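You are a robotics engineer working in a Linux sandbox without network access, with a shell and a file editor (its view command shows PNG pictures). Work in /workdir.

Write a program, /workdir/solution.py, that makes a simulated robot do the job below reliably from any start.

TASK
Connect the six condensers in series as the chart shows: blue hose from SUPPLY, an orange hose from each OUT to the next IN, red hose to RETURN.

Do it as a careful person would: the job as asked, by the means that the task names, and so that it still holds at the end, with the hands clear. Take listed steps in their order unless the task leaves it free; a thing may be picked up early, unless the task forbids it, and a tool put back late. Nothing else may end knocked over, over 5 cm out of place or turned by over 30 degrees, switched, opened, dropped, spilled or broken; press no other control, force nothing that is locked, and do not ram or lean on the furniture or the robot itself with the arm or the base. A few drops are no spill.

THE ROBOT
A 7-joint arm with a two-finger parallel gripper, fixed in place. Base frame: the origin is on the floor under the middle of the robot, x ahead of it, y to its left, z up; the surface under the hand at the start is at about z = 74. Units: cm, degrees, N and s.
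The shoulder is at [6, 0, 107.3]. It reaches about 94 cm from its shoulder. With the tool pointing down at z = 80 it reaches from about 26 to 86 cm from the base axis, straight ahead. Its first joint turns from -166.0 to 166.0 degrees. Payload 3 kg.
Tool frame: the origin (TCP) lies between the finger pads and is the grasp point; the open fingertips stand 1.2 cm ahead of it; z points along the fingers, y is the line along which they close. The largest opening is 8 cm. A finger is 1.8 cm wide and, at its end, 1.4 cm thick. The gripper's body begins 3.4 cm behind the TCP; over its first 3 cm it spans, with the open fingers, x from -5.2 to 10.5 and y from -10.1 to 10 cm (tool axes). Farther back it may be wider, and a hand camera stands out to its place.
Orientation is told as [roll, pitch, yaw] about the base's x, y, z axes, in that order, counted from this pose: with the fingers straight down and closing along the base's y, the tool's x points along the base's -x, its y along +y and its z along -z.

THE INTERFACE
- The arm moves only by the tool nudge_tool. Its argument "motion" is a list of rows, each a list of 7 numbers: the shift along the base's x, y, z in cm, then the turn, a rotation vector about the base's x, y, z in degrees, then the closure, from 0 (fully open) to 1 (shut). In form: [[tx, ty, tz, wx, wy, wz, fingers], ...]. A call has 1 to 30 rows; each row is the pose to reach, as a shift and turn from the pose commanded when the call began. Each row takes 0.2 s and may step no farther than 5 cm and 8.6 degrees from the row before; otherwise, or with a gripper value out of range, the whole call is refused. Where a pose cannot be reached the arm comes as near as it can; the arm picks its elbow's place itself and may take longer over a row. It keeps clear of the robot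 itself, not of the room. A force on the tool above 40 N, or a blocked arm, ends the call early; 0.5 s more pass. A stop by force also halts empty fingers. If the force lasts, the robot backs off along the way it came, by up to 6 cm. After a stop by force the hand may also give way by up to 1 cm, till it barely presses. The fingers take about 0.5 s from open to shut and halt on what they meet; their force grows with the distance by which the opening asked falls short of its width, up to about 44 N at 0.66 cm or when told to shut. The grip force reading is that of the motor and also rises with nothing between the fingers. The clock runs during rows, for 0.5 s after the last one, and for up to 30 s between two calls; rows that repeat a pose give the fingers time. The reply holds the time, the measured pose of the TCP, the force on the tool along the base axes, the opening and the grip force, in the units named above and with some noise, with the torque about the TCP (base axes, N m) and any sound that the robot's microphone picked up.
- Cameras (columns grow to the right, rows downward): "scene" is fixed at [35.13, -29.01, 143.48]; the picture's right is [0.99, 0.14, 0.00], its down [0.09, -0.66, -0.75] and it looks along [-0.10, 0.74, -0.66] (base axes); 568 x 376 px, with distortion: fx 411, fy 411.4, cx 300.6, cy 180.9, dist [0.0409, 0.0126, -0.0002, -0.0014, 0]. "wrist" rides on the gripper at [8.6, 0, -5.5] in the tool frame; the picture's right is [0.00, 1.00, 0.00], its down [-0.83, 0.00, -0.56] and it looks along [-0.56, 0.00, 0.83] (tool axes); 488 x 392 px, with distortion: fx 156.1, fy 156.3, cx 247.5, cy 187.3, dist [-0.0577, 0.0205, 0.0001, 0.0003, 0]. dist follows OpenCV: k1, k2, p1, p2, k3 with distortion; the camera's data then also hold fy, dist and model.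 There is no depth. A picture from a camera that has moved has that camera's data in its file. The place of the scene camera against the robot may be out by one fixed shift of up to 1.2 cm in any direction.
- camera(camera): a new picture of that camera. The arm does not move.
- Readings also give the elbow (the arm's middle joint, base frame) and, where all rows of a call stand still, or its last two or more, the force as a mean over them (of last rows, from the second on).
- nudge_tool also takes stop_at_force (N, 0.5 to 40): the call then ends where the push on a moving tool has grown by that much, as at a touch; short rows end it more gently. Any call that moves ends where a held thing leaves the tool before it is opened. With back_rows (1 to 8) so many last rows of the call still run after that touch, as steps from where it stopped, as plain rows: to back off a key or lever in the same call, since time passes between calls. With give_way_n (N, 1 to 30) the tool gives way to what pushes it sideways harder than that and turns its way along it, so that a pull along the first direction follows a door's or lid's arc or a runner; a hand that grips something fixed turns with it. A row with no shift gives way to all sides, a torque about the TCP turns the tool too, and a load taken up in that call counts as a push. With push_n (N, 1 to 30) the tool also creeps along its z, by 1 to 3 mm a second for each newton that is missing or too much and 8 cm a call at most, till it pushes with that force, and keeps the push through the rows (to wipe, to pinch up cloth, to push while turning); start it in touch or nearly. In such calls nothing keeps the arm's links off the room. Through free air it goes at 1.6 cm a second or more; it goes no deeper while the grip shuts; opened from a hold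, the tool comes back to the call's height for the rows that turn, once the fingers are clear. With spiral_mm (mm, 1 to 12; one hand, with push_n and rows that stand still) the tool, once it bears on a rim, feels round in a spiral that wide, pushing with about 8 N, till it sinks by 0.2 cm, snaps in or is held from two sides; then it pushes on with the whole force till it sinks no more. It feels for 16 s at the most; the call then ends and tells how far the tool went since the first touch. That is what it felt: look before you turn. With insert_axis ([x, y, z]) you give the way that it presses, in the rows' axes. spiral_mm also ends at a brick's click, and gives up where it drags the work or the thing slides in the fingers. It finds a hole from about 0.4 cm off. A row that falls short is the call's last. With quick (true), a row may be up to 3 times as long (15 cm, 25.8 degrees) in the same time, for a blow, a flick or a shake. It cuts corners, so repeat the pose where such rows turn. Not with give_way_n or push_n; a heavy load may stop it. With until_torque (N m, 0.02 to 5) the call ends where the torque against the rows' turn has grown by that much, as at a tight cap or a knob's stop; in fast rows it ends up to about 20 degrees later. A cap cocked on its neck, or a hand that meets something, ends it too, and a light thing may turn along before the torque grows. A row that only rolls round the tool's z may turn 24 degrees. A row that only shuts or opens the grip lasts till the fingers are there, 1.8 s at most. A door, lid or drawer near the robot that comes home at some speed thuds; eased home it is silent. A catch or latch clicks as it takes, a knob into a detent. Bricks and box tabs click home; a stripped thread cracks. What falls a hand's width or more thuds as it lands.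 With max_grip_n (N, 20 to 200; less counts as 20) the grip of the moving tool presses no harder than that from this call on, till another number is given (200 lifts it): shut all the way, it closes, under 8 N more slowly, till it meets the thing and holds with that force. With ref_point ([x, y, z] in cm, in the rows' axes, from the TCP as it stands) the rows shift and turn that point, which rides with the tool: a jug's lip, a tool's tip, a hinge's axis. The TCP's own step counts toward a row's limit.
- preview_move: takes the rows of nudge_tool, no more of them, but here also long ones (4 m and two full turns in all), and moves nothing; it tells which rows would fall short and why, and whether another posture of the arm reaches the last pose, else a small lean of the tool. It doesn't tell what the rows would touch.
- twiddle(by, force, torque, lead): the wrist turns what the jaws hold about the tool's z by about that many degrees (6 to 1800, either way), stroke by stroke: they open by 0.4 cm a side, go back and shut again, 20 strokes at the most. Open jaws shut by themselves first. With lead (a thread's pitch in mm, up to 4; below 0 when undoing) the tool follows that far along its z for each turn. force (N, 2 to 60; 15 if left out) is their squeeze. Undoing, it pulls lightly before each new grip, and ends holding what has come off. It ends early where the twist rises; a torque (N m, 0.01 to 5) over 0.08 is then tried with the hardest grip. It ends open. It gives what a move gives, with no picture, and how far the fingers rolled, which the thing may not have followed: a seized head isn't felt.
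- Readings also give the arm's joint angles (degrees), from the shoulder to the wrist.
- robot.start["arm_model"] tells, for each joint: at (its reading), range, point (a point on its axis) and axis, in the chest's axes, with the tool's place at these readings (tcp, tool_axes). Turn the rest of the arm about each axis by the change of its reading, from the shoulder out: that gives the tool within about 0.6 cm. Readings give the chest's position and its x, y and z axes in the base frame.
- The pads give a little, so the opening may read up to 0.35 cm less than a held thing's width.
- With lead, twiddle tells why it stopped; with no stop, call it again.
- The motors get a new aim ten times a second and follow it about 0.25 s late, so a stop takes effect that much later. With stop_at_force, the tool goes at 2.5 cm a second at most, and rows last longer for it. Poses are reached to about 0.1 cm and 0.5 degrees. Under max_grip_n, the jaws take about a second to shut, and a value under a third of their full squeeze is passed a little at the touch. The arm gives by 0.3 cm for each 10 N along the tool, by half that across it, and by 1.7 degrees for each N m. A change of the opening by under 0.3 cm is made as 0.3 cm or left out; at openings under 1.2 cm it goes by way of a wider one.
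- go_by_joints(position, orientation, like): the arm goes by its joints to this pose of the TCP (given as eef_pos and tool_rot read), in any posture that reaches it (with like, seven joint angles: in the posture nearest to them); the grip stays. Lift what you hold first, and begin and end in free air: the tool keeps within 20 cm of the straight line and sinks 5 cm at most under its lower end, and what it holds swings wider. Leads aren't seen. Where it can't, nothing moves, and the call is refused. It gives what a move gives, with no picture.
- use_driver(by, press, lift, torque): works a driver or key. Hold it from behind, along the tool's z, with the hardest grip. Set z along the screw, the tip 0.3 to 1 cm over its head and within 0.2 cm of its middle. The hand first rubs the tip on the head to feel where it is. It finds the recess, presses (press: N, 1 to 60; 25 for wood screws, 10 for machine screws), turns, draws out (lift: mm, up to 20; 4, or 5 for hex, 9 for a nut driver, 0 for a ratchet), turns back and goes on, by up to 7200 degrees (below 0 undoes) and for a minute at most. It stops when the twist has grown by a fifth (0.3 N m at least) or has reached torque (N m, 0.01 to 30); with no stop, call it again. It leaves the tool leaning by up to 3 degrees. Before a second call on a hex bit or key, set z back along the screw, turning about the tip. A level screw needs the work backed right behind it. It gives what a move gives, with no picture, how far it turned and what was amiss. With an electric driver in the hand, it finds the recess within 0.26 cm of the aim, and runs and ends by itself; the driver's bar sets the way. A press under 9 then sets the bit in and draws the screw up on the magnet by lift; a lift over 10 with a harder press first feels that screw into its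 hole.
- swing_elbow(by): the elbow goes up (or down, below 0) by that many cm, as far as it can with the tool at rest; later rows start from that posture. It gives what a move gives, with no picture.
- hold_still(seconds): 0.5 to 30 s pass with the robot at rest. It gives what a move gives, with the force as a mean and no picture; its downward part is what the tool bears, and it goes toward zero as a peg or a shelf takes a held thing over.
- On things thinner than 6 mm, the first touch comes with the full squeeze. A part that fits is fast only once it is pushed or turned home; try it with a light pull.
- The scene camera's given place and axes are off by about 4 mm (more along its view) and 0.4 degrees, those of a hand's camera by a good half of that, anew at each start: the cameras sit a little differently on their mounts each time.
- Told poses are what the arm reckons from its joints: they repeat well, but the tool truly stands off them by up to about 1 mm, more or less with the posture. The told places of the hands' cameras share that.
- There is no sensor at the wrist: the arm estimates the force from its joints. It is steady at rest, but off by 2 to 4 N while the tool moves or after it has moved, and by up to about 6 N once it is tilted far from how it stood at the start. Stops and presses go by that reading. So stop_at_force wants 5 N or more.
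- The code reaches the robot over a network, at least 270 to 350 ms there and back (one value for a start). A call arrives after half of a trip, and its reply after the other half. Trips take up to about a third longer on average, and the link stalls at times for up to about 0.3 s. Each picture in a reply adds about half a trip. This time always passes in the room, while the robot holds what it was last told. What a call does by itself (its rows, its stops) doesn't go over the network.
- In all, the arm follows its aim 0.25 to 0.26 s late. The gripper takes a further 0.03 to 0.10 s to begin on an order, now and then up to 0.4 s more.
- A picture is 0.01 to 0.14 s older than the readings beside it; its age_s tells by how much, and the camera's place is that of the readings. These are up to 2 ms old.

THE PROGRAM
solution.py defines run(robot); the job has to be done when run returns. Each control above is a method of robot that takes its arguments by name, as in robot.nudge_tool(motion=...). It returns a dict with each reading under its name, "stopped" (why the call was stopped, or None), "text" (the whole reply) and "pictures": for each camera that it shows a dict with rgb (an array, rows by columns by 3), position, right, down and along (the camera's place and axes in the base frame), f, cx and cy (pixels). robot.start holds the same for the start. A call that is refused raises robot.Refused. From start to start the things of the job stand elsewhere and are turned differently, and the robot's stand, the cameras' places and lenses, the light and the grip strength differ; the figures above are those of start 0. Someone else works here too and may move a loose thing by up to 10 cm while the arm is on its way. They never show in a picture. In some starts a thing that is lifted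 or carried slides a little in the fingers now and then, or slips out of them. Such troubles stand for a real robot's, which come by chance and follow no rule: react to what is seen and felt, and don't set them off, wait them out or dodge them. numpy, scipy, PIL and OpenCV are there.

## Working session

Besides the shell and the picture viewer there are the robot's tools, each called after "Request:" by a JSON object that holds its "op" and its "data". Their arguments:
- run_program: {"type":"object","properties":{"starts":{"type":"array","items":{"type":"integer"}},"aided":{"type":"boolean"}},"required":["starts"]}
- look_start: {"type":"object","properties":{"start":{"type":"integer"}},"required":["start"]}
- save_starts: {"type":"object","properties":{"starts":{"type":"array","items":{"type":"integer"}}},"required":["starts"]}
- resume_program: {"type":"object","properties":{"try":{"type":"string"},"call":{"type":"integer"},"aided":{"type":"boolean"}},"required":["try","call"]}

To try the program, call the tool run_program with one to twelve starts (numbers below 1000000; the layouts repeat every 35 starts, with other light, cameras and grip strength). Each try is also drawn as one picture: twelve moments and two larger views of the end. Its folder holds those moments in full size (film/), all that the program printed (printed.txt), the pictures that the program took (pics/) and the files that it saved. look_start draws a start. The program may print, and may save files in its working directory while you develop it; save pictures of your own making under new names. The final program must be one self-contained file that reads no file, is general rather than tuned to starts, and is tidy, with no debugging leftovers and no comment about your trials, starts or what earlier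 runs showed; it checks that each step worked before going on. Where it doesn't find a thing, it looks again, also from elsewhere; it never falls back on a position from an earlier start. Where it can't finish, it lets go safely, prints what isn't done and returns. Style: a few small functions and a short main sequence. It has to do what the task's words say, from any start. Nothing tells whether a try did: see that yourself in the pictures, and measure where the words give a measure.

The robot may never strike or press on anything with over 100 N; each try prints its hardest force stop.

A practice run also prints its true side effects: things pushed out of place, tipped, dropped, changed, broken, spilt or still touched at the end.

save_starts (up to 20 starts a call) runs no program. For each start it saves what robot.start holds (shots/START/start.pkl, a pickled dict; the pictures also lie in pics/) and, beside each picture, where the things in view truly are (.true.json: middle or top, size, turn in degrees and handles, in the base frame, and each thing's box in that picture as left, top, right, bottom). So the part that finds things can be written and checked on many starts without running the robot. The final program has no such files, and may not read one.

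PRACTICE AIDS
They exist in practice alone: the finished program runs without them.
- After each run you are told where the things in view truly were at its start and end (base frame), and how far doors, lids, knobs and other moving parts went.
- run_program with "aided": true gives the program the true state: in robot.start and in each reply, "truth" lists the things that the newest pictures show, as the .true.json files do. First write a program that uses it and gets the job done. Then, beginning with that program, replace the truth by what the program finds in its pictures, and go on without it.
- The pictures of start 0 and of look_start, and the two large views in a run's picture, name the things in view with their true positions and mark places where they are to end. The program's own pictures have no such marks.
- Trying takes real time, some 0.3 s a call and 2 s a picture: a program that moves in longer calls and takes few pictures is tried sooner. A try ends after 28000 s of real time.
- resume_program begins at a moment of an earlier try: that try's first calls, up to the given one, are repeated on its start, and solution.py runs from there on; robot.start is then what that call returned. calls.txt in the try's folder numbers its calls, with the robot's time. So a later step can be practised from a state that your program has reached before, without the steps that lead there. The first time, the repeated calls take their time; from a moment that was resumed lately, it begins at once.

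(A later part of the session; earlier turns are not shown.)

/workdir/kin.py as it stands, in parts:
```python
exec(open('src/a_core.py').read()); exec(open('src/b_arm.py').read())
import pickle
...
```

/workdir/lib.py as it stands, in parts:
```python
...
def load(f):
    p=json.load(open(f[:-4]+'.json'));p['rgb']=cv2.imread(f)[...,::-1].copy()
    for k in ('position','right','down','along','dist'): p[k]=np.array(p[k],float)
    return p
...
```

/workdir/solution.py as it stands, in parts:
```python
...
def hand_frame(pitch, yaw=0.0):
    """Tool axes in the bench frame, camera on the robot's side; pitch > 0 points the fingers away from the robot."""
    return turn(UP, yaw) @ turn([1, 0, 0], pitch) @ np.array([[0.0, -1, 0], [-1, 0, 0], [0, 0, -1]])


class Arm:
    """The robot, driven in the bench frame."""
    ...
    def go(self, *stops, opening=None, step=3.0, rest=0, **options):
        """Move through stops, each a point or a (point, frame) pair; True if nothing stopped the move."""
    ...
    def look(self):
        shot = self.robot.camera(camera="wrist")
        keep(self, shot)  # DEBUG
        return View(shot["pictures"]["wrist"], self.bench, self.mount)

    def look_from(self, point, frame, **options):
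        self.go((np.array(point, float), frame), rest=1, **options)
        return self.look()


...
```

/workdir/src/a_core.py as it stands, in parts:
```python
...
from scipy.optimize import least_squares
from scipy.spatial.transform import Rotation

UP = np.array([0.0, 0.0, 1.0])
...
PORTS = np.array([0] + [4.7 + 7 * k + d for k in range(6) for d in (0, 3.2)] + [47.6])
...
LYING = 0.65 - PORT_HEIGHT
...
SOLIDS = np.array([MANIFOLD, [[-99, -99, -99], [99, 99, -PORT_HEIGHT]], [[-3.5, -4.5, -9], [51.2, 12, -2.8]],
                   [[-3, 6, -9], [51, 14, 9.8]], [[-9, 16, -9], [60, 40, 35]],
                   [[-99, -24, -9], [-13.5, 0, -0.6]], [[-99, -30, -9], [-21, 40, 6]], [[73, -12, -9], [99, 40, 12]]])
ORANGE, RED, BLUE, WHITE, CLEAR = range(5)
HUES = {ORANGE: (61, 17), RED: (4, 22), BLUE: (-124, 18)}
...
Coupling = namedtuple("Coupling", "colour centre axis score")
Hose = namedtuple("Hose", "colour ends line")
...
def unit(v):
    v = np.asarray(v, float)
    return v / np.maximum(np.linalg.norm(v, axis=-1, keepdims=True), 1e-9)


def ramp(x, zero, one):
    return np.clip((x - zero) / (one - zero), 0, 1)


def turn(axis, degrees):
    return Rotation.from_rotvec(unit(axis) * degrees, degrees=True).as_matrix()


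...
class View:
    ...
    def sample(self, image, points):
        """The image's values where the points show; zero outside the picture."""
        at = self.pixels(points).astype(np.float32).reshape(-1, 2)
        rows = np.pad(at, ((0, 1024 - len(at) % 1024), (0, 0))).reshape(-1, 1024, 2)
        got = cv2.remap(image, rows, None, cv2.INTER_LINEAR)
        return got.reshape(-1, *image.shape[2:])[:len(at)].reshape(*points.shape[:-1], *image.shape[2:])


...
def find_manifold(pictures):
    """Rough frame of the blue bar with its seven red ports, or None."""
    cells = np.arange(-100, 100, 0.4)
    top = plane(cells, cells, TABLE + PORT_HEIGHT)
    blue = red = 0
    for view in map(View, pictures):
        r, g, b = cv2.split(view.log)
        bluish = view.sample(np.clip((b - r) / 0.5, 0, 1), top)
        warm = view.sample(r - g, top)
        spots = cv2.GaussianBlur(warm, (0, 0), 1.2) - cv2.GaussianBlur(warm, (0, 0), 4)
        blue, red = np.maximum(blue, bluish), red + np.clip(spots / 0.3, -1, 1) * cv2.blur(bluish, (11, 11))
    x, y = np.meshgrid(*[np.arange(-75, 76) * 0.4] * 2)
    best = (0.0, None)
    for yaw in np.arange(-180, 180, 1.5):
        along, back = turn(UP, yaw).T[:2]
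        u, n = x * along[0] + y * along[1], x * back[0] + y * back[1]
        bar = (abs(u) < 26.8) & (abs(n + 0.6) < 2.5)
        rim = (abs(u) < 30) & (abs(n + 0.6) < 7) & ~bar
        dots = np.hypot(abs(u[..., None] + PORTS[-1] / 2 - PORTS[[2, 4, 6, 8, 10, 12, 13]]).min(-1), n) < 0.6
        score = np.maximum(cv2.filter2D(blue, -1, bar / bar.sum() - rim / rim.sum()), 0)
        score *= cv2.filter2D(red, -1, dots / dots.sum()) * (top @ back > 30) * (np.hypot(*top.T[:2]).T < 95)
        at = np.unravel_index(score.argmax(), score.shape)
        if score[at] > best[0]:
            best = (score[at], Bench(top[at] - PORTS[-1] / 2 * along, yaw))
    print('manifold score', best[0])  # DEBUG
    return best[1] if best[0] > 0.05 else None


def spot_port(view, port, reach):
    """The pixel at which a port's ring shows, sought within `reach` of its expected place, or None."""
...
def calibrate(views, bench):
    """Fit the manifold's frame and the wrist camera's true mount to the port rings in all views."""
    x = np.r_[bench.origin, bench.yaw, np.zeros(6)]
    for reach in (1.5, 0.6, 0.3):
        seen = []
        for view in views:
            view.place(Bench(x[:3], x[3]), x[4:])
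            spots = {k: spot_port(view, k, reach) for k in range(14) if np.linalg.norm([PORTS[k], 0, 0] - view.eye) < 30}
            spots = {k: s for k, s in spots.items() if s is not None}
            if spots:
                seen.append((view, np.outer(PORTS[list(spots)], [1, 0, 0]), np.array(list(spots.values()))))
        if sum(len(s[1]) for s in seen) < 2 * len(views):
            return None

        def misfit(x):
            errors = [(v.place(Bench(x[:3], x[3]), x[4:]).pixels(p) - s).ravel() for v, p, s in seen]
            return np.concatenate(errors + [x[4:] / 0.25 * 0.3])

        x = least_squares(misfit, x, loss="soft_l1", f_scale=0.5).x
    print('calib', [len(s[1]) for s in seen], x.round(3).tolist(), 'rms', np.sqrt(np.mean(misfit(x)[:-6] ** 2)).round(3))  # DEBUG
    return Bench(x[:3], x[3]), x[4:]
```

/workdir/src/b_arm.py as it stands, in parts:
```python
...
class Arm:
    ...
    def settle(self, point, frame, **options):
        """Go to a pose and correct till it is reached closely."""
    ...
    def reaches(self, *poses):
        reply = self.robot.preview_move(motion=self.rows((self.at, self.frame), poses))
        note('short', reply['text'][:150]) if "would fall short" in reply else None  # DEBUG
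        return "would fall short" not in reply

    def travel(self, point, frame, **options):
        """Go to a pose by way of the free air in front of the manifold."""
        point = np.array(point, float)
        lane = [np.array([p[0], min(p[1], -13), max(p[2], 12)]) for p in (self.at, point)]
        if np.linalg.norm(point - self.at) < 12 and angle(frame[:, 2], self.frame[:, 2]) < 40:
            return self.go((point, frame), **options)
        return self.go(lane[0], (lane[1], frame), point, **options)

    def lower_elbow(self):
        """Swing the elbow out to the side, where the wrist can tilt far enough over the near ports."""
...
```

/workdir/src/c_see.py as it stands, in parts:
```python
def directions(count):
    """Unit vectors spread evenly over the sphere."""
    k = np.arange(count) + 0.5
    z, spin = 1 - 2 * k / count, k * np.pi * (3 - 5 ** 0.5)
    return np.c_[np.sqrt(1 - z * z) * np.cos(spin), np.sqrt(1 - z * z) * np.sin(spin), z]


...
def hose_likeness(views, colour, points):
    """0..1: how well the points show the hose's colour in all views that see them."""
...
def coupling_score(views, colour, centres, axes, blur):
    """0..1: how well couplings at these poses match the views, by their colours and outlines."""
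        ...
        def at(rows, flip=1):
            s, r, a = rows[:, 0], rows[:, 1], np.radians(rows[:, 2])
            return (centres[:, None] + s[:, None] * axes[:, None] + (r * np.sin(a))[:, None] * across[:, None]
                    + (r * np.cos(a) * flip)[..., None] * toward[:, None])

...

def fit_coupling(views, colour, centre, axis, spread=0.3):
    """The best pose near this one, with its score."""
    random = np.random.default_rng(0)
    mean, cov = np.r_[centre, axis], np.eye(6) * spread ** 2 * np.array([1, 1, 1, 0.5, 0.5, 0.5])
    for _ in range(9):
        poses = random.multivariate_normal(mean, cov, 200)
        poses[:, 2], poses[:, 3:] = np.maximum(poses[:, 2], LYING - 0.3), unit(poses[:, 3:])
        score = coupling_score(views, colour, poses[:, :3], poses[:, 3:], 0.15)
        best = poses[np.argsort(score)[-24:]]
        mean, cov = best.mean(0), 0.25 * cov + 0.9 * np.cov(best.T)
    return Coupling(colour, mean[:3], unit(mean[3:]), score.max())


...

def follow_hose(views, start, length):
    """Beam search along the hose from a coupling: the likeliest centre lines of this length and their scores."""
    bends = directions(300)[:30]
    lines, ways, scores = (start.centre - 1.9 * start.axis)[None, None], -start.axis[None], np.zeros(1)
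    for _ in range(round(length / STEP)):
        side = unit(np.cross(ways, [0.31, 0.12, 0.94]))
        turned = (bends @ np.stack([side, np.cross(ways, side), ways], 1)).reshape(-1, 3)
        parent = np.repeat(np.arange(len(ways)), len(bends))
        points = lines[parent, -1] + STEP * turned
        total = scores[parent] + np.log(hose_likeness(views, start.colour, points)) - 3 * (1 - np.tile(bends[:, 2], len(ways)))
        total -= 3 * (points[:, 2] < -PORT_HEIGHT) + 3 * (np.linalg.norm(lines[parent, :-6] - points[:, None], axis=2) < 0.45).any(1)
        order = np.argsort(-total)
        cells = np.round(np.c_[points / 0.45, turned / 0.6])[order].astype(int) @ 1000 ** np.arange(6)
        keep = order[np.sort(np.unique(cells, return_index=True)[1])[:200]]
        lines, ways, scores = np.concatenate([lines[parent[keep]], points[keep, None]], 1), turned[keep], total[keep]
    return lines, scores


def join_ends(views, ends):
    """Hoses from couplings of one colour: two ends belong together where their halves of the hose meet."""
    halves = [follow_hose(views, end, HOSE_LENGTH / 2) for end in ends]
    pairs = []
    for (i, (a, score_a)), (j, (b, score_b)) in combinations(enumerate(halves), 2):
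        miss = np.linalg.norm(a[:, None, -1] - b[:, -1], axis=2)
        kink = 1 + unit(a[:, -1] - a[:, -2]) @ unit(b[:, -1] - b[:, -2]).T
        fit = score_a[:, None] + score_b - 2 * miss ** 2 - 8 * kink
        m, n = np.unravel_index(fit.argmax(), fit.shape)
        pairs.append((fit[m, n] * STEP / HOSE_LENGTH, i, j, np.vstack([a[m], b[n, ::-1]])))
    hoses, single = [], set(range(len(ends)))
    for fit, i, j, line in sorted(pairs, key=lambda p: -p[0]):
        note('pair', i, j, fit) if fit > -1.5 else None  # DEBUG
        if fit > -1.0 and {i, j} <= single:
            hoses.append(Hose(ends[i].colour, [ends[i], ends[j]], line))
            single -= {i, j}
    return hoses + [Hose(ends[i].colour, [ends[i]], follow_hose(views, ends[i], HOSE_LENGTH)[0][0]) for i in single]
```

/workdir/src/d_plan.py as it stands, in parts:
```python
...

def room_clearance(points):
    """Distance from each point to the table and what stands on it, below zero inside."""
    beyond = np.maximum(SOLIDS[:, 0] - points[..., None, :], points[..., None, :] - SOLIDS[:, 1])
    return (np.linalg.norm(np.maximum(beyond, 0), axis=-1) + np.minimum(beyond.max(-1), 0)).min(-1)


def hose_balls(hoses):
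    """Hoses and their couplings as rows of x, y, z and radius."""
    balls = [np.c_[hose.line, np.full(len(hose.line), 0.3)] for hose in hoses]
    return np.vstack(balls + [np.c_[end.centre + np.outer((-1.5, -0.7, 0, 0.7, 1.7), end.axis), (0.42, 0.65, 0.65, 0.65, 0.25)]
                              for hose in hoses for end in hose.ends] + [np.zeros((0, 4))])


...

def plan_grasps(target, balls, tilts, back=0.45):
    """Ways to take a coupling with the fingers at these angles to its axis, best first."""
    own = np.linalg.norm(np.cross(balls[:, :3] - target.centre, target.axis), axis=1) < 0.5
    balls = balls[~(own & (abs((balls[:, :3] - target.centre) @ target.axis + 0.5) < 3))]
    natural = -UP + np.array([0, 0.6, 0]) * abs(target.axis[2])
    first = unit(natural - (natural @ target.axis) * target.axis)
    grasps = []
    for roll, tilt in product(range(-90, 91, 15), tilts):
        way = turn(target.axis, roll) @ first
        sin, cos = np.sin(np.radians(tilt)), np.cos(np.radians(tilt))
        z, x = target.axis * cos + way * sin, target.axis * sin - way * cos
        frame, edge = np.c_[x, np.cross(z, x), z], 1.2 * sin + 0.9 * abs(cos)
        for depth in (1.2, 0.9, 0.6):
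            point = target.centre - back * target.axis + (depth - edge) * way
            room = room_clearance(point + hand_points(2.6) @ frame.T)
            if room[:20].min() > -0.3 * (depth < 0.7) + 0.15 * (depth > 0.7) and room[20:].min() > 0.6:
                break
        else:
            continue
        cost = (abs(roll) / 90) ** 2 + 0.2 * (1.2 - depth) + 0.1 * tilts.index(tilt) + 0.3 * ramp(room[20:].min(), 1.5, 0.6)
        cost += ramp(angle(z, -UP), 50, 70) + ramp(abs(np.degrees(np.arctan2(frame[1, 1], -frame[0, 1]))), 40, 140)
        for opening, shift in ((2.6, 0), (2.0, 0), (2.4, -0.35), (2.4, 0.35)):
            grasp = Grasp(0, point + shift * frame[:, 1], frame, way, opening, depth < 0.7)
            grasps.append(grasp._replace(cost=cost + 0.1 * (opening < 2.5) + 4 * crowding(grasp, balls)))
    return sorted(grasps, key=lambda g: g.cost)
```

View /workdir/v/a.png

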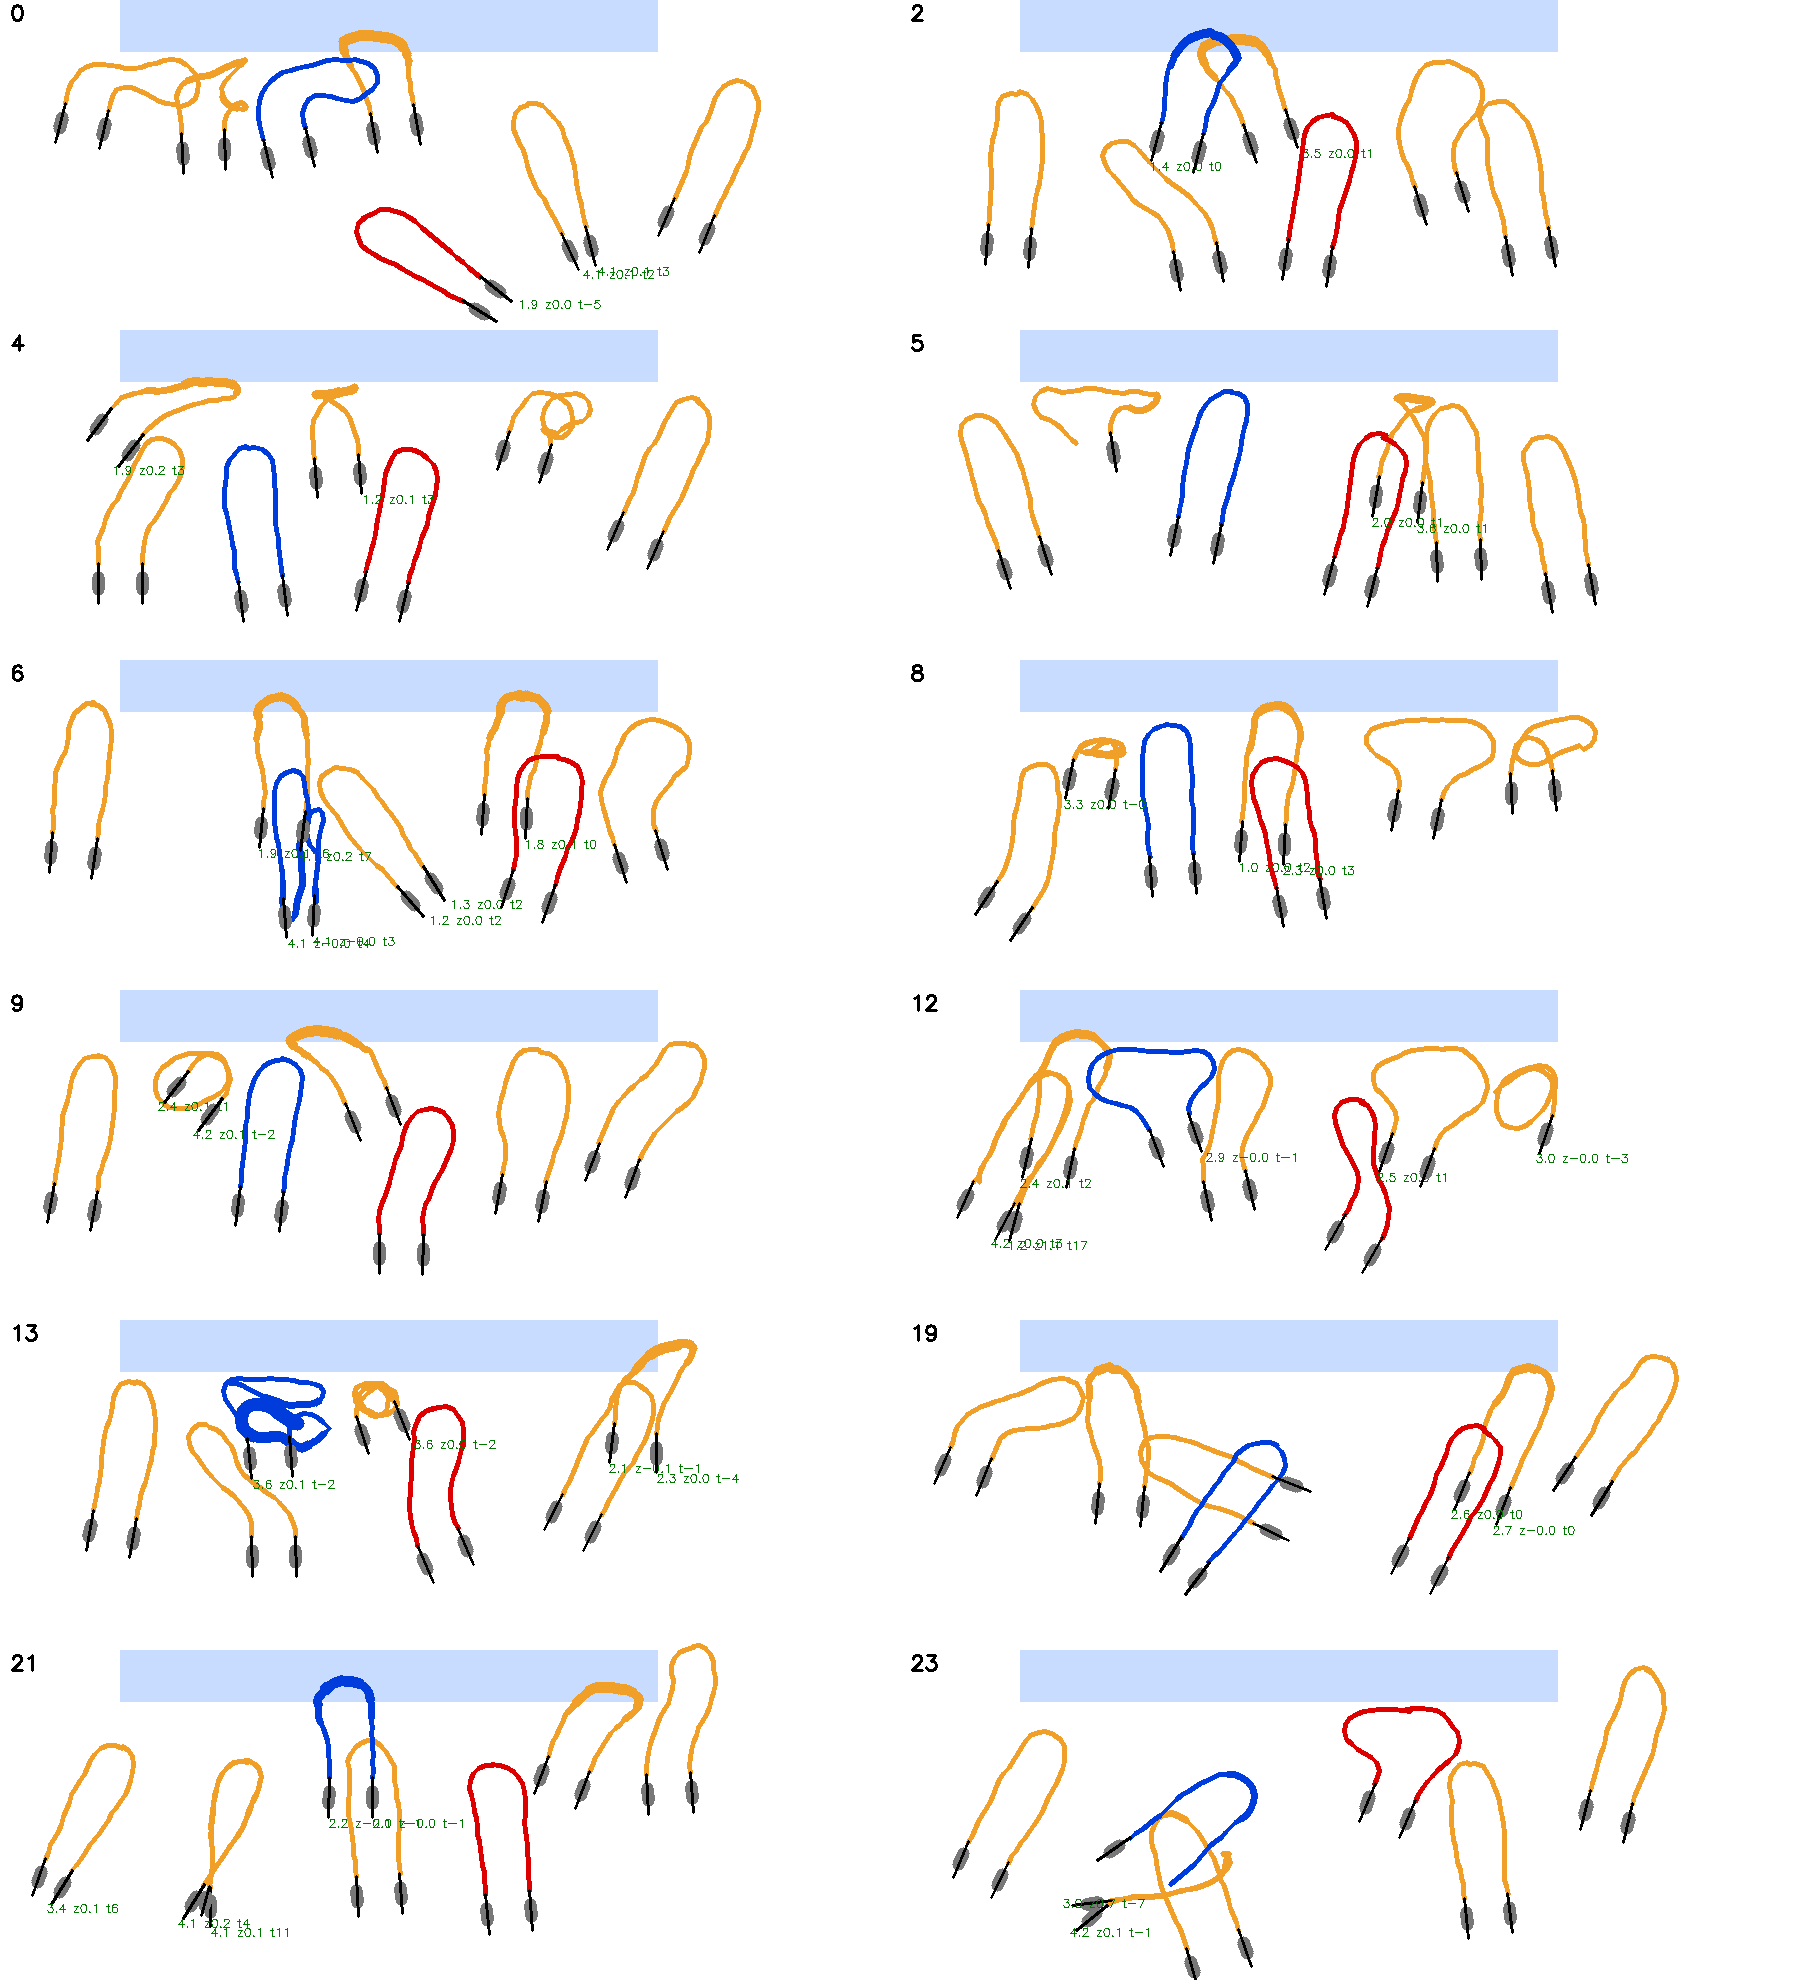

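```bash
cd /workdir; python3 - <<'E'
s=open('src/c_see.py').read()
a=s.index('def fit_coupling'); b=s.index('def follow_hose')
s=s[:a]+'''def fit_coupling(views, guess, freedom=np.diag([0.3, 0.3, 0.3, 0.15, 0.15, 0.15])):
    """The best pose near the guess; each row of `freedom` is a likely change of its centre and axis."""
    random = np.random.default_rng(0)
    mean, cov = np.zeros(len(freedom)), np.eye(len(freedom))
    for _ in range(9):
        tries = random.multivariate_normal(mean, cov, 200)
        poses = np.r_[guess.centre, guess.axis] + tries @ freedom
        score = coupling_score(views, guess.colour, poses[:, :3], unit(poses[:, 3:]), 0.15)
        best = tries[np.argsort(score)[-24:]]
        mean, cov = best.mean(0), 0.25 * cov + 0.9 * np.cov(best.T)
    return Coupling(guess.colour, guess.centre + mean @ freedom[:, :3], unit(guess.axis + mean @ freedom[:, 3:]), score.max())


def find_couplings(views, colour, low, high):
    """The couplings on hoses of this colour within a box, best first."""
    grid = np.stack(np.meshgrid(*[np.arange(a, b, 0.35, dtype=np.float32) for a, b in zip(low, high)]), -1).reshape(-1, 3)
    grid = grid[sum(view.sample(view.paint[..., colour].copy(), grid) for view in views) > 1]
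    ends = grid[hose_likeness(views, colour, grid) > 0.4]
    ways = directions(120).astype(np.float32)
    ends, axes = np.repeat(ends, len(ways), 0), np.tile(ways, (len(ends), 1))
    for offset, wanted in ((-1.0, True), (0.75, False)):
        keep = (hose_likeness(views, colour, ends + offset * axes) > 0.35) == wanted
        ends, axes = ends[keep], axes[keep]
    centres = ends + 2.2 * axes
    keep = (room_clearance(centres, SOLIDS[:3]) > 0.2) & (hose_likeness(views, WHITE if colour == ORANGE else colour, centres) > 0.4)
    centres, axes = centres[keep], axes[keep]
    score = coupling_score(views, colour, centres, axes, 0.28)
    found = []
    while len(found) < 30 and score.size and score.max() > 0.25:
        k = score.argmax()
        found.append(fit_coupling(views, Coupling(colour, centres[k], axes[k], 0)))
        score[np.linalg.norm(centres - centres[k], axis=1) < 0.9] = 0
    found.sort(key=lambda c: -c.score)
    note('found', colour, [(*f1(c.centre, 1), round(float(c.score), 2)) for c in found if c.score > 0.45])  # DEBUG
    return [c for k, c in enumerate(found) if c.score > 0.53 and all(np.linalg.norm(c.centre - o.centre) > 1.2 for o in found[:k])]


'''+s[b:]
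s=s.replace("if fit > -1.0 and {i, j} <= single:","if (fit > -1.0 or ends[i].colour != ORANGE) and {i, j} <= single:")
s=s.replace("        note('pair', i, j, fit) if fit > -1.5 else None  # DEBUG\n","")
s=s.replace("            single -= {i, j}\n","            single -= {i, j}\n            note('pair', f1(ends[i].centre, 1), f1(ends[j].centre, 1), f1(fit))  # DEBUG\n")
s+='''

def port_shift(view, near):
    """How far the ports stand from where they were expected, as this view shows the free ones around `near`."""
    spots = {k: spot_port(view, k, 0.6) for k in range(14) if abs(PORTS[k] - PORTS[near]) < 15}
    spots = {k: s for k, s in spots.items() if s is not None}
    points, pixels = np.outer(PORTS[list(spots)], [1, 0, 0]), np.reshape(list(spots.values()), (-1, 2))
    fit = least_squares(lambda d: np.r_[(view.pixels(points + d) - pixels).ravel(), d * 2], np.zeros(3), loss="soft_l1", f_scale=0.4)
    note('ports', list(spots), f1(fit.x), f1(np.sqrt(np.mean(fit.fun ** 2))))  # DEBUG
    return fit.x
'''
open('src/c_see.py','w').write(s)
s=open('src/d_plan.py').read()
s=s.replace('''def room_clearance(points):''','''def room_clearance(points, solids=SOLIDS):''').replace("np.maximum(SOLIDS[:, 0] - points[..., None, :], points[..., None, :] - SOLIDS[:, 1])","np.maximum(solids[:, 0] - points[..., None, :], points[..., None, :] - solids[:, 1])")
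s=s.replace('''def plan_grasps(target, balls, tilts, back=0.45):''','''def plan_grasps(target, balls, tilts, back=0.45, rolls=range(-90, 91, 15)):''').replace("product(range(-90, 91, 15), tilts)","product(rolls, tilts)")
s+='''

def flat(coupling):
    """The coupling put exactly on the table if it lies there, else unchanged."""
    if coupling.centre[2] > LYING + 0.4 or abs(coupling.axis[2]) > 0.25:
        return coupling
    return coupling._replace(centre=np.r_[coupling.centre[:2], LYING], axis=unit(coupling.axis * [1, 1, 0]))


def left_end(hose):
    """The coupling that has its partner on its right when its tip points at the robot."""
    if len(hose.ends) == 2 and np.cross(hose.ends[0].axis + hose.ends[1].axis, hose.ends[1].centre - hose.ends[0].centre)[2] < 0:
        return hose.ends[1]
    return hose.ends[0]


def handles(hose, balls):
    """Upright grasps by which the hose could be dragged, best first, each with the place that it takes."""
    places = [(0.3 * (end is not left_end(hose)), end) for end in hose.ends]
    for k in range(2, len(hose.line) - 2, 2):
        tangent = unit(hose.line[k - 1] - hose.line[k + 1])
        if abs(tangent[2]) < 0.5:
            places.append((0.8 + 0.06 * min(k, len(hose.line) - k), Coupling(hose.colour, hose.line[k] + [0, 0, 0.3], tangent, 0)))
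    found = []
    for cost, place in places:
        place = flat(place)._replace(axis=flat(place).axis * (-1 if place.axis[1] > 0.5 else 1))
        found += [(grasp._replace(cost=grasp.cost + cost), place) for grasp in plan_grasps(place, balls, [90, 75, 60], 0, (0, -20, 20))[:1]]
    return sorted(found, key=lambda item: item[0].cost)


def free_place(hose, others, avoid=None):
    """The turn about the left coupling and the shift that lay the hose where it is easy to take."""
    end = left_end(hose)
    heading = np.degrees(np.arctan2(end.axis[0], -end.axis[1]))
    shape, taken = (hose_balls([hose])[:, :3] - end.centre) * [1, 1, 0], cKDTree(np.vstack([hose_balls(others)[:, :2], [999, 999]]))
    best = (np.inf,)
    for new, u, n in product(range(-45, 46, 15), np.arange(0, 54, 1.5), (-16.5, -18, -20, -22)):
        spin, goal = turn(UP, new - heading), np.array([u, n, end.centre[2]])
        points = shape @ spin.T + goal
        cost = 3 * ramp(taken.query(goal[:2])[0], 3.8, 1.5) + 0.12 * ramp(taken.query(points[:, :2])[0], 2.5, 0.5).sum()
        cost += 0.3 * (ramp(points[:, 1], -6, -3) + ramp(points[:, 1], -24, -26) + ramp(abs(points[:, 0] - 26), 33, 36)).sum()
        cost += 0.05 * np.linalg.norm(goal - end.centre) + 0.004 * abs(new - heading) + 0.012 * abs(new) + 0.1 * max(n - end.centre[1], 0)
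        cost += 0 if avoid is None else 2 * ramp(np.linalg.norm(goal - avoid), 8, 3)
        best = min(best, (cost, new - heading, *(goal - end.centre)))
    note('free place', f1(best))  # DEBUG
    return turn(UP, best[1]), np.array(best[2:])
'''
open('src/d_plan.py','w').write(s)
s=open('src/a_core.py').read()
s=s.replace('from scipy.spatial.transform','from scipy.spatial import cKDTree\nfrom scipy.spatial.transform')
s=s.replace("    print('manifold score', best[0])  # DEBUG\n","    note('manifold score', best[0])  # DEBUG\n").replace("    print('calib',","    note('calib',")
open('src/a_core.py','w').write(s)
E
cat > src/e_act.py <<'E'


def set_up(robot):
    """Find the manifold and calibrate the wrist camera on its ports."""
    arm = Arm(robot, find_manifold(robot.start["pictures"].values()))
    arm.go(np.r_[arm.at[:2], max(arm.at[2], 22)], opening=1.3)
    arm.go((np.array([24, -16, 20.0]), hand_frame(0)))
    arm.lower_elbow()
    views = [arm.look_from([u, -15, 14], hand_frame(-10)) for u in (8, 24, 40)]
    arm.bench = find_manifold([view.picture for view in views])
    for point, pitch, yaw in (([40, -5, 12], 5, 25), ([34, -3, 11], 46, 0), ([12, -3, 11], 46, 0), ([8, -5, 12], 5, -25)):
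        views.append(arm.look_from(point, hand_frame(pitch, yaw)))
    arm.bench, arm.mount = calibrate(views, arm.bench)
    return arm


def survey(arm):
    """The hoses that lie loose on the table."""
    stations = [([u, -14 - 3 * (k % 2), 13], hand_frame(-12 + 18 * (k % 2))) for k, u in enumerate(range(-5, 56, 12))]
    stations = stations[::-1] if arm.at[0] > 25 else stations
    arm.travel(*stations[0], opening=1.3)
    views = [arm.look_from(*station) for station in stations]
    return [hose for colour in HUES for hose in join_ends(views, find_couplings(views, colour, [-18, -33, -4.7], [68, -3, -1.5]))]


def close_on(arm, grasp, width):
    """Go in from the stand-off and shut the fingers; True if they hold something of about this width."""
    arm.go(grasp.point - 0.6 * grasp.way, step=0.5, stop_at_force=10)
    if arm.reply["stopped"]:
        return False
    if grasp.on_table:
        arm.go(grasp.point + 0.5 * grasp.way, step=0.1, stop_at_force=6)
        note('touch', f1((arm.at - grasp.point) @ grasp.way))  # DEBUG
        arm.go(arm.at - 0.1 * grasp.way, rest=1)
    else:
        arm.go(grasp.point, step=0.3, stop_at_force=8)
    arm.go(opening=0)
    return width - 0.4 < arm.gap < width + 0.1


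def let_go(arm, way, opening=1.9):
    """Open the fingers and back out."""
    arm.go(opening=opening, rest=2)
    arm.go(arm.at - 3 * way, step=1.0)


def take(arm, target, balls, tilts, views=()):
    """Grasp a coupling for plugging; its pose in the tool frame, or None."""
    grasp = next((g for g in plan_grasps(target, balls, tilts)[:24:3] if arm.reaches((g.point, g.frame))), None)
    if grasp is None:
        return None
    note('grasp', f1(grasp.cost), f1(grasp.point), f1(grasp.frame[:, 2]), f1(grasp.way), grasp.opening, grasp.on_table)  # DEBUG
    stand = grasp.point - 3 * grasp.way
    arm.travel(stand + [0, 0, 4], grasp.frame, opening=3.0)
    arm.go((stand, grasp.frame), step=1.5, rest=1, stop_at_force=12)
    view = arm.look()
    if target.centre[2] == LYING:
        seen = fit_coupling([view], target, np.array([[0.3, 0, 0, 0, 0, 0], [0, 0.3, 0, 0, 0, 0], [0, 0, 0, *np.cross(UP, target.axis) * 0.1]]))
    else:
        seen = fit_coupling([view, *views], target)
    note('close', f1(target.centre), f1(target.axis), '->', f1(seen.centre), f1(seen.axis), f1(seen.score))  # DEBUG
    if seen.score < 0.45:
        return None
    spin = Rotation.align_vectors([seen.axis], [target.axis])[0].as_matrix()
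    grasp = grasp._replace(point=seen.centre + spin @ (grasp.point - target.centre), frame=spin @ grasp.frame, way=spin @ grasp.way)
    arm.settle(grasp.point - 1.8 * grasp.way, grasp.frame, opening=grasp.opening, step=1.0)
    if not close_on(arm, grasp, 1.3):
        let_go(arm, grasp.way, grasp.opening)
        return None
    centre, axis = (seen.centre - arm.at) @ arm.frame, seen.axis @ arm.frame
    note('held', f1(centre), f1(axis))  # DEBUG
    return seen._replace(centre=centre * [1, 0, 1], axis=unit(axis * [1, 0, 1]))


def drag(arm, hose, hoses):
    """Drag a hose to a free place on the table."""
    others = [other for other in hoses if other is not hose]
    spin, shift = free_place(hose, others)
    pivot = left_end(hose).centre
    for grasp, place in handles(hose, hose_balls(hoses))[:4]:
        goal = (pivot + shift + spin @ (grasp.point - pivot), spin @ grasp.frame)
        if not arm.reaches((grasp.point, grasp.frame), goal):
            continue
        note('drag', f1(grasp.cost), f1(place.centre), f1(place.score), f1(goal[0]))  # DEBUG
        arm.travel(grasp.point + [0, 0, 8], grasp.frame, opening=grasp.opening)
        arm.settle(grasp.point - 2 * grasp.way, grasp.frame, step=1.5)
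        if close_on(arm, grasp, 1.3 if place.score else 0.6):
            down = np.r_[goal[0][:2], arm.at[2] - max(place.centre[2] - LYING, 0)]
            arm.go(arm.at + 2.5 * UP, (down + 2.5 * UP, goal[1]), step=1.5)
            arm.go(down + 0.1 * UP, step=0.5, stop_at_force=6)
        let_go(arm, -UP, 2.2)
        return


def in_hand(arm, view, held):
    """The held coupling's pose in the tool frame, as the view shows it."""
    guess = held._replace(centre=arm.at + arm.frame @ held.centre, axis=arm.frame @ held.axis)
    seen = fit_coupling([view], guess, np.array([[*guess.axis * 0.25, 0, 0, 0], [*arm.frame[:, 1] * 0.12, 0, 0, 0]]))
    seen = seen._replace(centre=(seen.centre - arm.at) @ arm.frame, axis=seen.axis @ arm.frame)
    note('in hand', f1(held.centre), f1(held.axis), '->', f1(seen.centre), f1(seen.score))  # DEBUG
    return seen if seen.score > 0.35 else held


def plug(arm, held, port, yaw):
    """Push the held coupling into a port; True once it has clicked home."""
    frame = hand_frame(np.degrees(np.arctan2(held.axis[0], held.axis[2])), yaw)
    mouth = np.array([PORTS[port], 0, 0])
    arm.go((mouth + 5 * UP - frame @ (held.centre + 2.1 * held.axis), frame), rest=2)
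    if arm.gap < 0.9:
        return False
    view = arm.look(hide_hand=False)
    held, mouth = in_hand(arm, view, held), mouth + port_shift(view, port)
    touch = mouth - frame @ (held.centre + 2.1 * held.axis)
    arm.go((touch + 1.2 * UP, frame), step=1.0)
    for offset in (0, 0.2, -0.2, 0.4, -0.4, 0.6, -0.6):
        if not arm.settle(touch + 0.35 * UP + frame @ [-held.axis[2], 0, held.axis[0]] * offset, frame, step=0.5):
            return False
        arm.go(arm.at - 0.85 * UP, step=0.2, rest=2)
        note('poke', offset, f1(arm.at - touch))  # DEBUG
        if arm.at[2] < touch[2] - 0.3:
            arm.go(arm.at - 1.3 * UP, step=0.15, rest=2)
            depth, clicked = touch[2] - arm.at[2], "snap" in str(arm.reply.get("heard"))
            note('push', f1(arm.at - touch), clicked)  # DEBUG
            arm.go(arm.at + (1.8 - depth) * UP, step=0.4)
            if clicked:
                return True
            arm.go(arm.at + depth * UP, step=0.4)
        arm.go(arm.at + 0.5 * UP)
    return False


def lay_down(arm, held, spot):
    """Put the held coupling on the table with its tip toward the robot."""
    frame = hand_frame(np.degrees(np.arctan2(held.axis[0], held.axis[2])) - 90)
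    point = np.r_[spot, LYING + 0.3] - frame @ held.centre
    arm.go(arm.at + 6 * UP)
    arm.travel(point + [0, 4, 10], frame)
    arm.go(point, step=1.0, stop_at_force=8)
    let_go(arm, -UP, 2.4)


def start_hose(arm, colour, port):
    """Plug the first end of a loose hose into the port, or clear the way for that; True if it is plugged."""
    hoses = survey(arm)
    balls = hose_balls(hoses)
    leaning = [h for h in hoses if (np.abs(h.line - [PORTS[port] + 2.5, 0, 5]) < [8, 6, 6]).all(1).any()]
    choices = []
    for hose in (h for h in hoses if h.colour == colour):
        end = flat(left_end(hose))
        grasps = plan_grasps(end, balls, [50, 46], rolls=[0]) if end.centre[2] == LYING and len(hose.ends) == 2 else []
        ready = bool(grasps) and grasps[0].cost < 1 and arm.reaches((grasps[0].point, grasps[0].frame))
        cost = grasps[0].cost if ready else 1.5 + min([grasp.cost for grasp, _ in handles(hose, balls)] + [9])
        choices.append((cost + 0.04 * end.centre[0] - 3 * any(hose is h for h in leaning), ready, hose, end))
    note('choices', [(f1(c[0]), c[1], f1(c[3].centre, 0)) for c in choices], 'leaning', len(leaning))  # DEBUG
    if not choices:
        return False
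    _, ready, hose, end = min(choices, key=lambda choice: choice[0])
    blocking = [h for h in leaning if h is not hose]
    if blocking or not ready:
        drag(arm, (blocking + [hose])[0], hoses)
        return False
    held = take(arm, end, balls, [50, 46])
    if held is None:
        return False
    upright = hand_frame(np.degrees(np.arctan2(held.axis[0], held.axis[2])), -10)
    lane = np.array([np.clip(arm.at[0], 0, 50), -14, 13])
    if arm.go(arm.at + 8 * UP, step=2.0) and arm.go((lane, upright), np.array([PORTS[port], -12, 13]), np.array([PORTS[port], -2, 12]), step=2.5):
        if plug(arm, held, port, -10):
            let_go(arm, np.array([0, 1, 0]))
            return True
    if arm.gap > 0.9:
        lay_down(arm, held, [np.clip(end.centre[0], 0, 50), -19])
    return False


def finish_hose(arm, colour, first, port):
    """Find the free end of the hose that is plugged into `first` and plug it into the port."""
    u = PORTS[port]
    arm.travel([u - 5, -10, 7], hand_frame(25), opening=1.9)
    views = [arm.look_from([u + du, n, z], hand_frame(pitch), opening=8) for du, n, z, pitch in ((-4, -9, 7, 25), (1, -10, 12, 5), (5, -9, 7, 25))]
    seated = Coupling(colour, np.array([PORTS[first], 0, 1.1]), -UP, 1)
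    ends = find_couplings(views, colour, [u - 12, -12, -4.7], [u + 14, 7, 9])
    ends = [seated] + [end for end in ends if end.centre[2] > 1.6 or np.hypot(end.centre[0] - PORTS[:port, None], end.centre[1]).min() > 0.7]
    hoses = join_ends(views, ends)
    hose = next(h for h in hoses if any(end is seated for end in h.ends))
    if len(hose.ends) < 2:
        return False
    end = flat(next(end for end in hose.ends if end is not seated))
    held = take(arm, end, hose_balls(hoses), [42, 36, 48, 30], views)
    if held is None:
        return False
    arm.go(arm.at + max(4 - arm.at[2], 2) * UP, step=1.5)
    done = plug(arm, held, port, 0)
    if not done:
        arm.go(arm.at + [0.5, -1.5, 0.3])
    let_go(arm, np.array([0, 1, 0]), 2.2)
    return done


def run(robot):
    arm = set_up(robot)
    for first in range(0, 14, 2):
        colour = BLUE if first == 0 else RED if first == 12 else ORANGE
        note('LINK', first)  # DEBUG
        if not any(start_hose(arm, colour, first) for _ in range(5)):
            print("not done: first end", first)
            break
        if not any(finish_hose(arm, colour, first, first + 1) for _ in range(3)):
            print("not done: second end", first)
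            break
    arm.travel([24, -16, 16], hand_frame(10))
    arm.look()  # DEBUG
E
cat > src/z_debug.py <<'E'


import pickle, time
LOG = []
def f1(v, k=2): return np.round(np.asarray(v, float), k).tolist()
def note(*a):
    with open('trace.txt', 'a') as f:
        print('#', *a, file=f)
def trace(arm, goal):
    r = arm.reply; e = np.linalg.norm(arm.at - goal[0]); a = np.degrees(Rotation.from_matrix(arm.frame @ goal[1].T).magnitude())
    force = np.array(r.get("mean force", r["wrist_force"])) @ arm.bench.axes
    with open('trace.txt', 'a') as f:
        print('t', r['time_s'], f1(arm.at), 'e %.2f %.1f' % (e, a), 'F', np.round(force).astype(int).tolist(), 'g', r['finger_gap'], 'q', np.round(r['joint angles']).astype(int).tolist(), r.get('heard') or '', r['stopped'] or '', file=f)
def keep(arm, shot):
    p = shot['pictures']['wrist']
    LOG.append(dict(position=np.array(p['position']), truth=shot.get('truth'), origin=arm.bench.origin, yaw=arm.bench.yaw, mount=arm.mount, at=arm.at, frame=arm.frame, gap=arm.reply['finger_gap'], t=arm.reply['time_s']))
    pickle.dump(LOG, open('log.pkl', 'wb'))
    note('pic', len(LOG) - 1, 'wall %d' % (time.time() - T0))
T0 = time.time()
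E
cat > mk.sh <<'E'
cat src/[a-y]_*.py src/z_debug.py > solution.py && python3 -c "import solution"
E
sed -i 's/for first in range(0, 14, 2):/for first in range(0, 4, 2):/' src/e_act.py; sh mk.sh; python3 - <<'E'
exec(open('/workdir/off.py').read())
ALL=pickle.load(open('hoses.pkl','rb'))
def note(*a): print(*a)
H=[Hose(c,[Coupling(*e) for e in es],l) for c,es,l in ALL[0]]
for h in H:
    t=time.time(); print(f1(left_end(h).centre),[(f1(g.cost),f1(p.centre,1)) for g,p in handles(h,hose_balls(H))[:3]]); free_place(h,[o for o in H if o is not h]); print(time.time()-t)
E
```

```text
[51.63, -19.69, -4.11] [(0.12, [51.6, -19.7, -4.1]), (0.42, [55.7, -21.4, -4.1]), (1.04, [53.0, -16.6, -4.1])]
free place [0.22, 23.88, -0.63, -2.31, 0.0]
0.39693570137023926
[42.02, -23.12, -4.07] [(1.26, [43.0, -17.7, -4.1]), (1.26, [40.2, -19.3, -4.1]), (1.28, [42.7, -16.2, -4.1])]
free place [0.28, -25.19, -0.02, 1.12, 0.0]
0.3975043296813965
[22.38, -11.33, -4.05] [(0.12, [22.4, -11.3, -4.1]), (0.42, [26.7, -10.4, -4.1]), (1.22, [21.7, -8.0, -3.7])]
free place [0.44, -9.87, 6.12, -5.17, 0.0]
0.23908448219299316
[-8.91, -10.31, -4.18] [(0.37, [-8.9, -10.3, -4.1]), (0.67, [-4.6, -11.0, -4.1]), (1.41, [-7.8, -6.3, -4.1])]
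free place [1.41, -15.3, 8.91, -11.69, 0.0]
0.3620007038116455
[3.27, -13.3, -4.13] [(0.12, [3.3, -13.3, -4.1]), (0.42, [7.5, -13.0, -4.1]), (1.38, [3.2, -6.5, -2.2])]
free place [0.36, -2.84, -1.77, -6.7, 0.0]
0.29635071754455566
[32.94, -29.13, -4.45] [(1.29, [31.3, -24.2, -4.1]), (1.35, [29.9, -27.5, -4.1]), (1.36, [30.1, -23.2, -4.1])]
free place [1.4, -57.79, -2.94, 7.13, 0.0]
0.3984096050262451
[11.8, -13.85, -4.19] [(0.12, [11.8, -13.9, -4.1]), (0.42, [16.0, -12.7, -4.1]), (1.04, [11.0, -10.5, -4.1])]
free place [0.55, -13.69, -2.8, -8.15, 0.0]
0.36728405952453613
```

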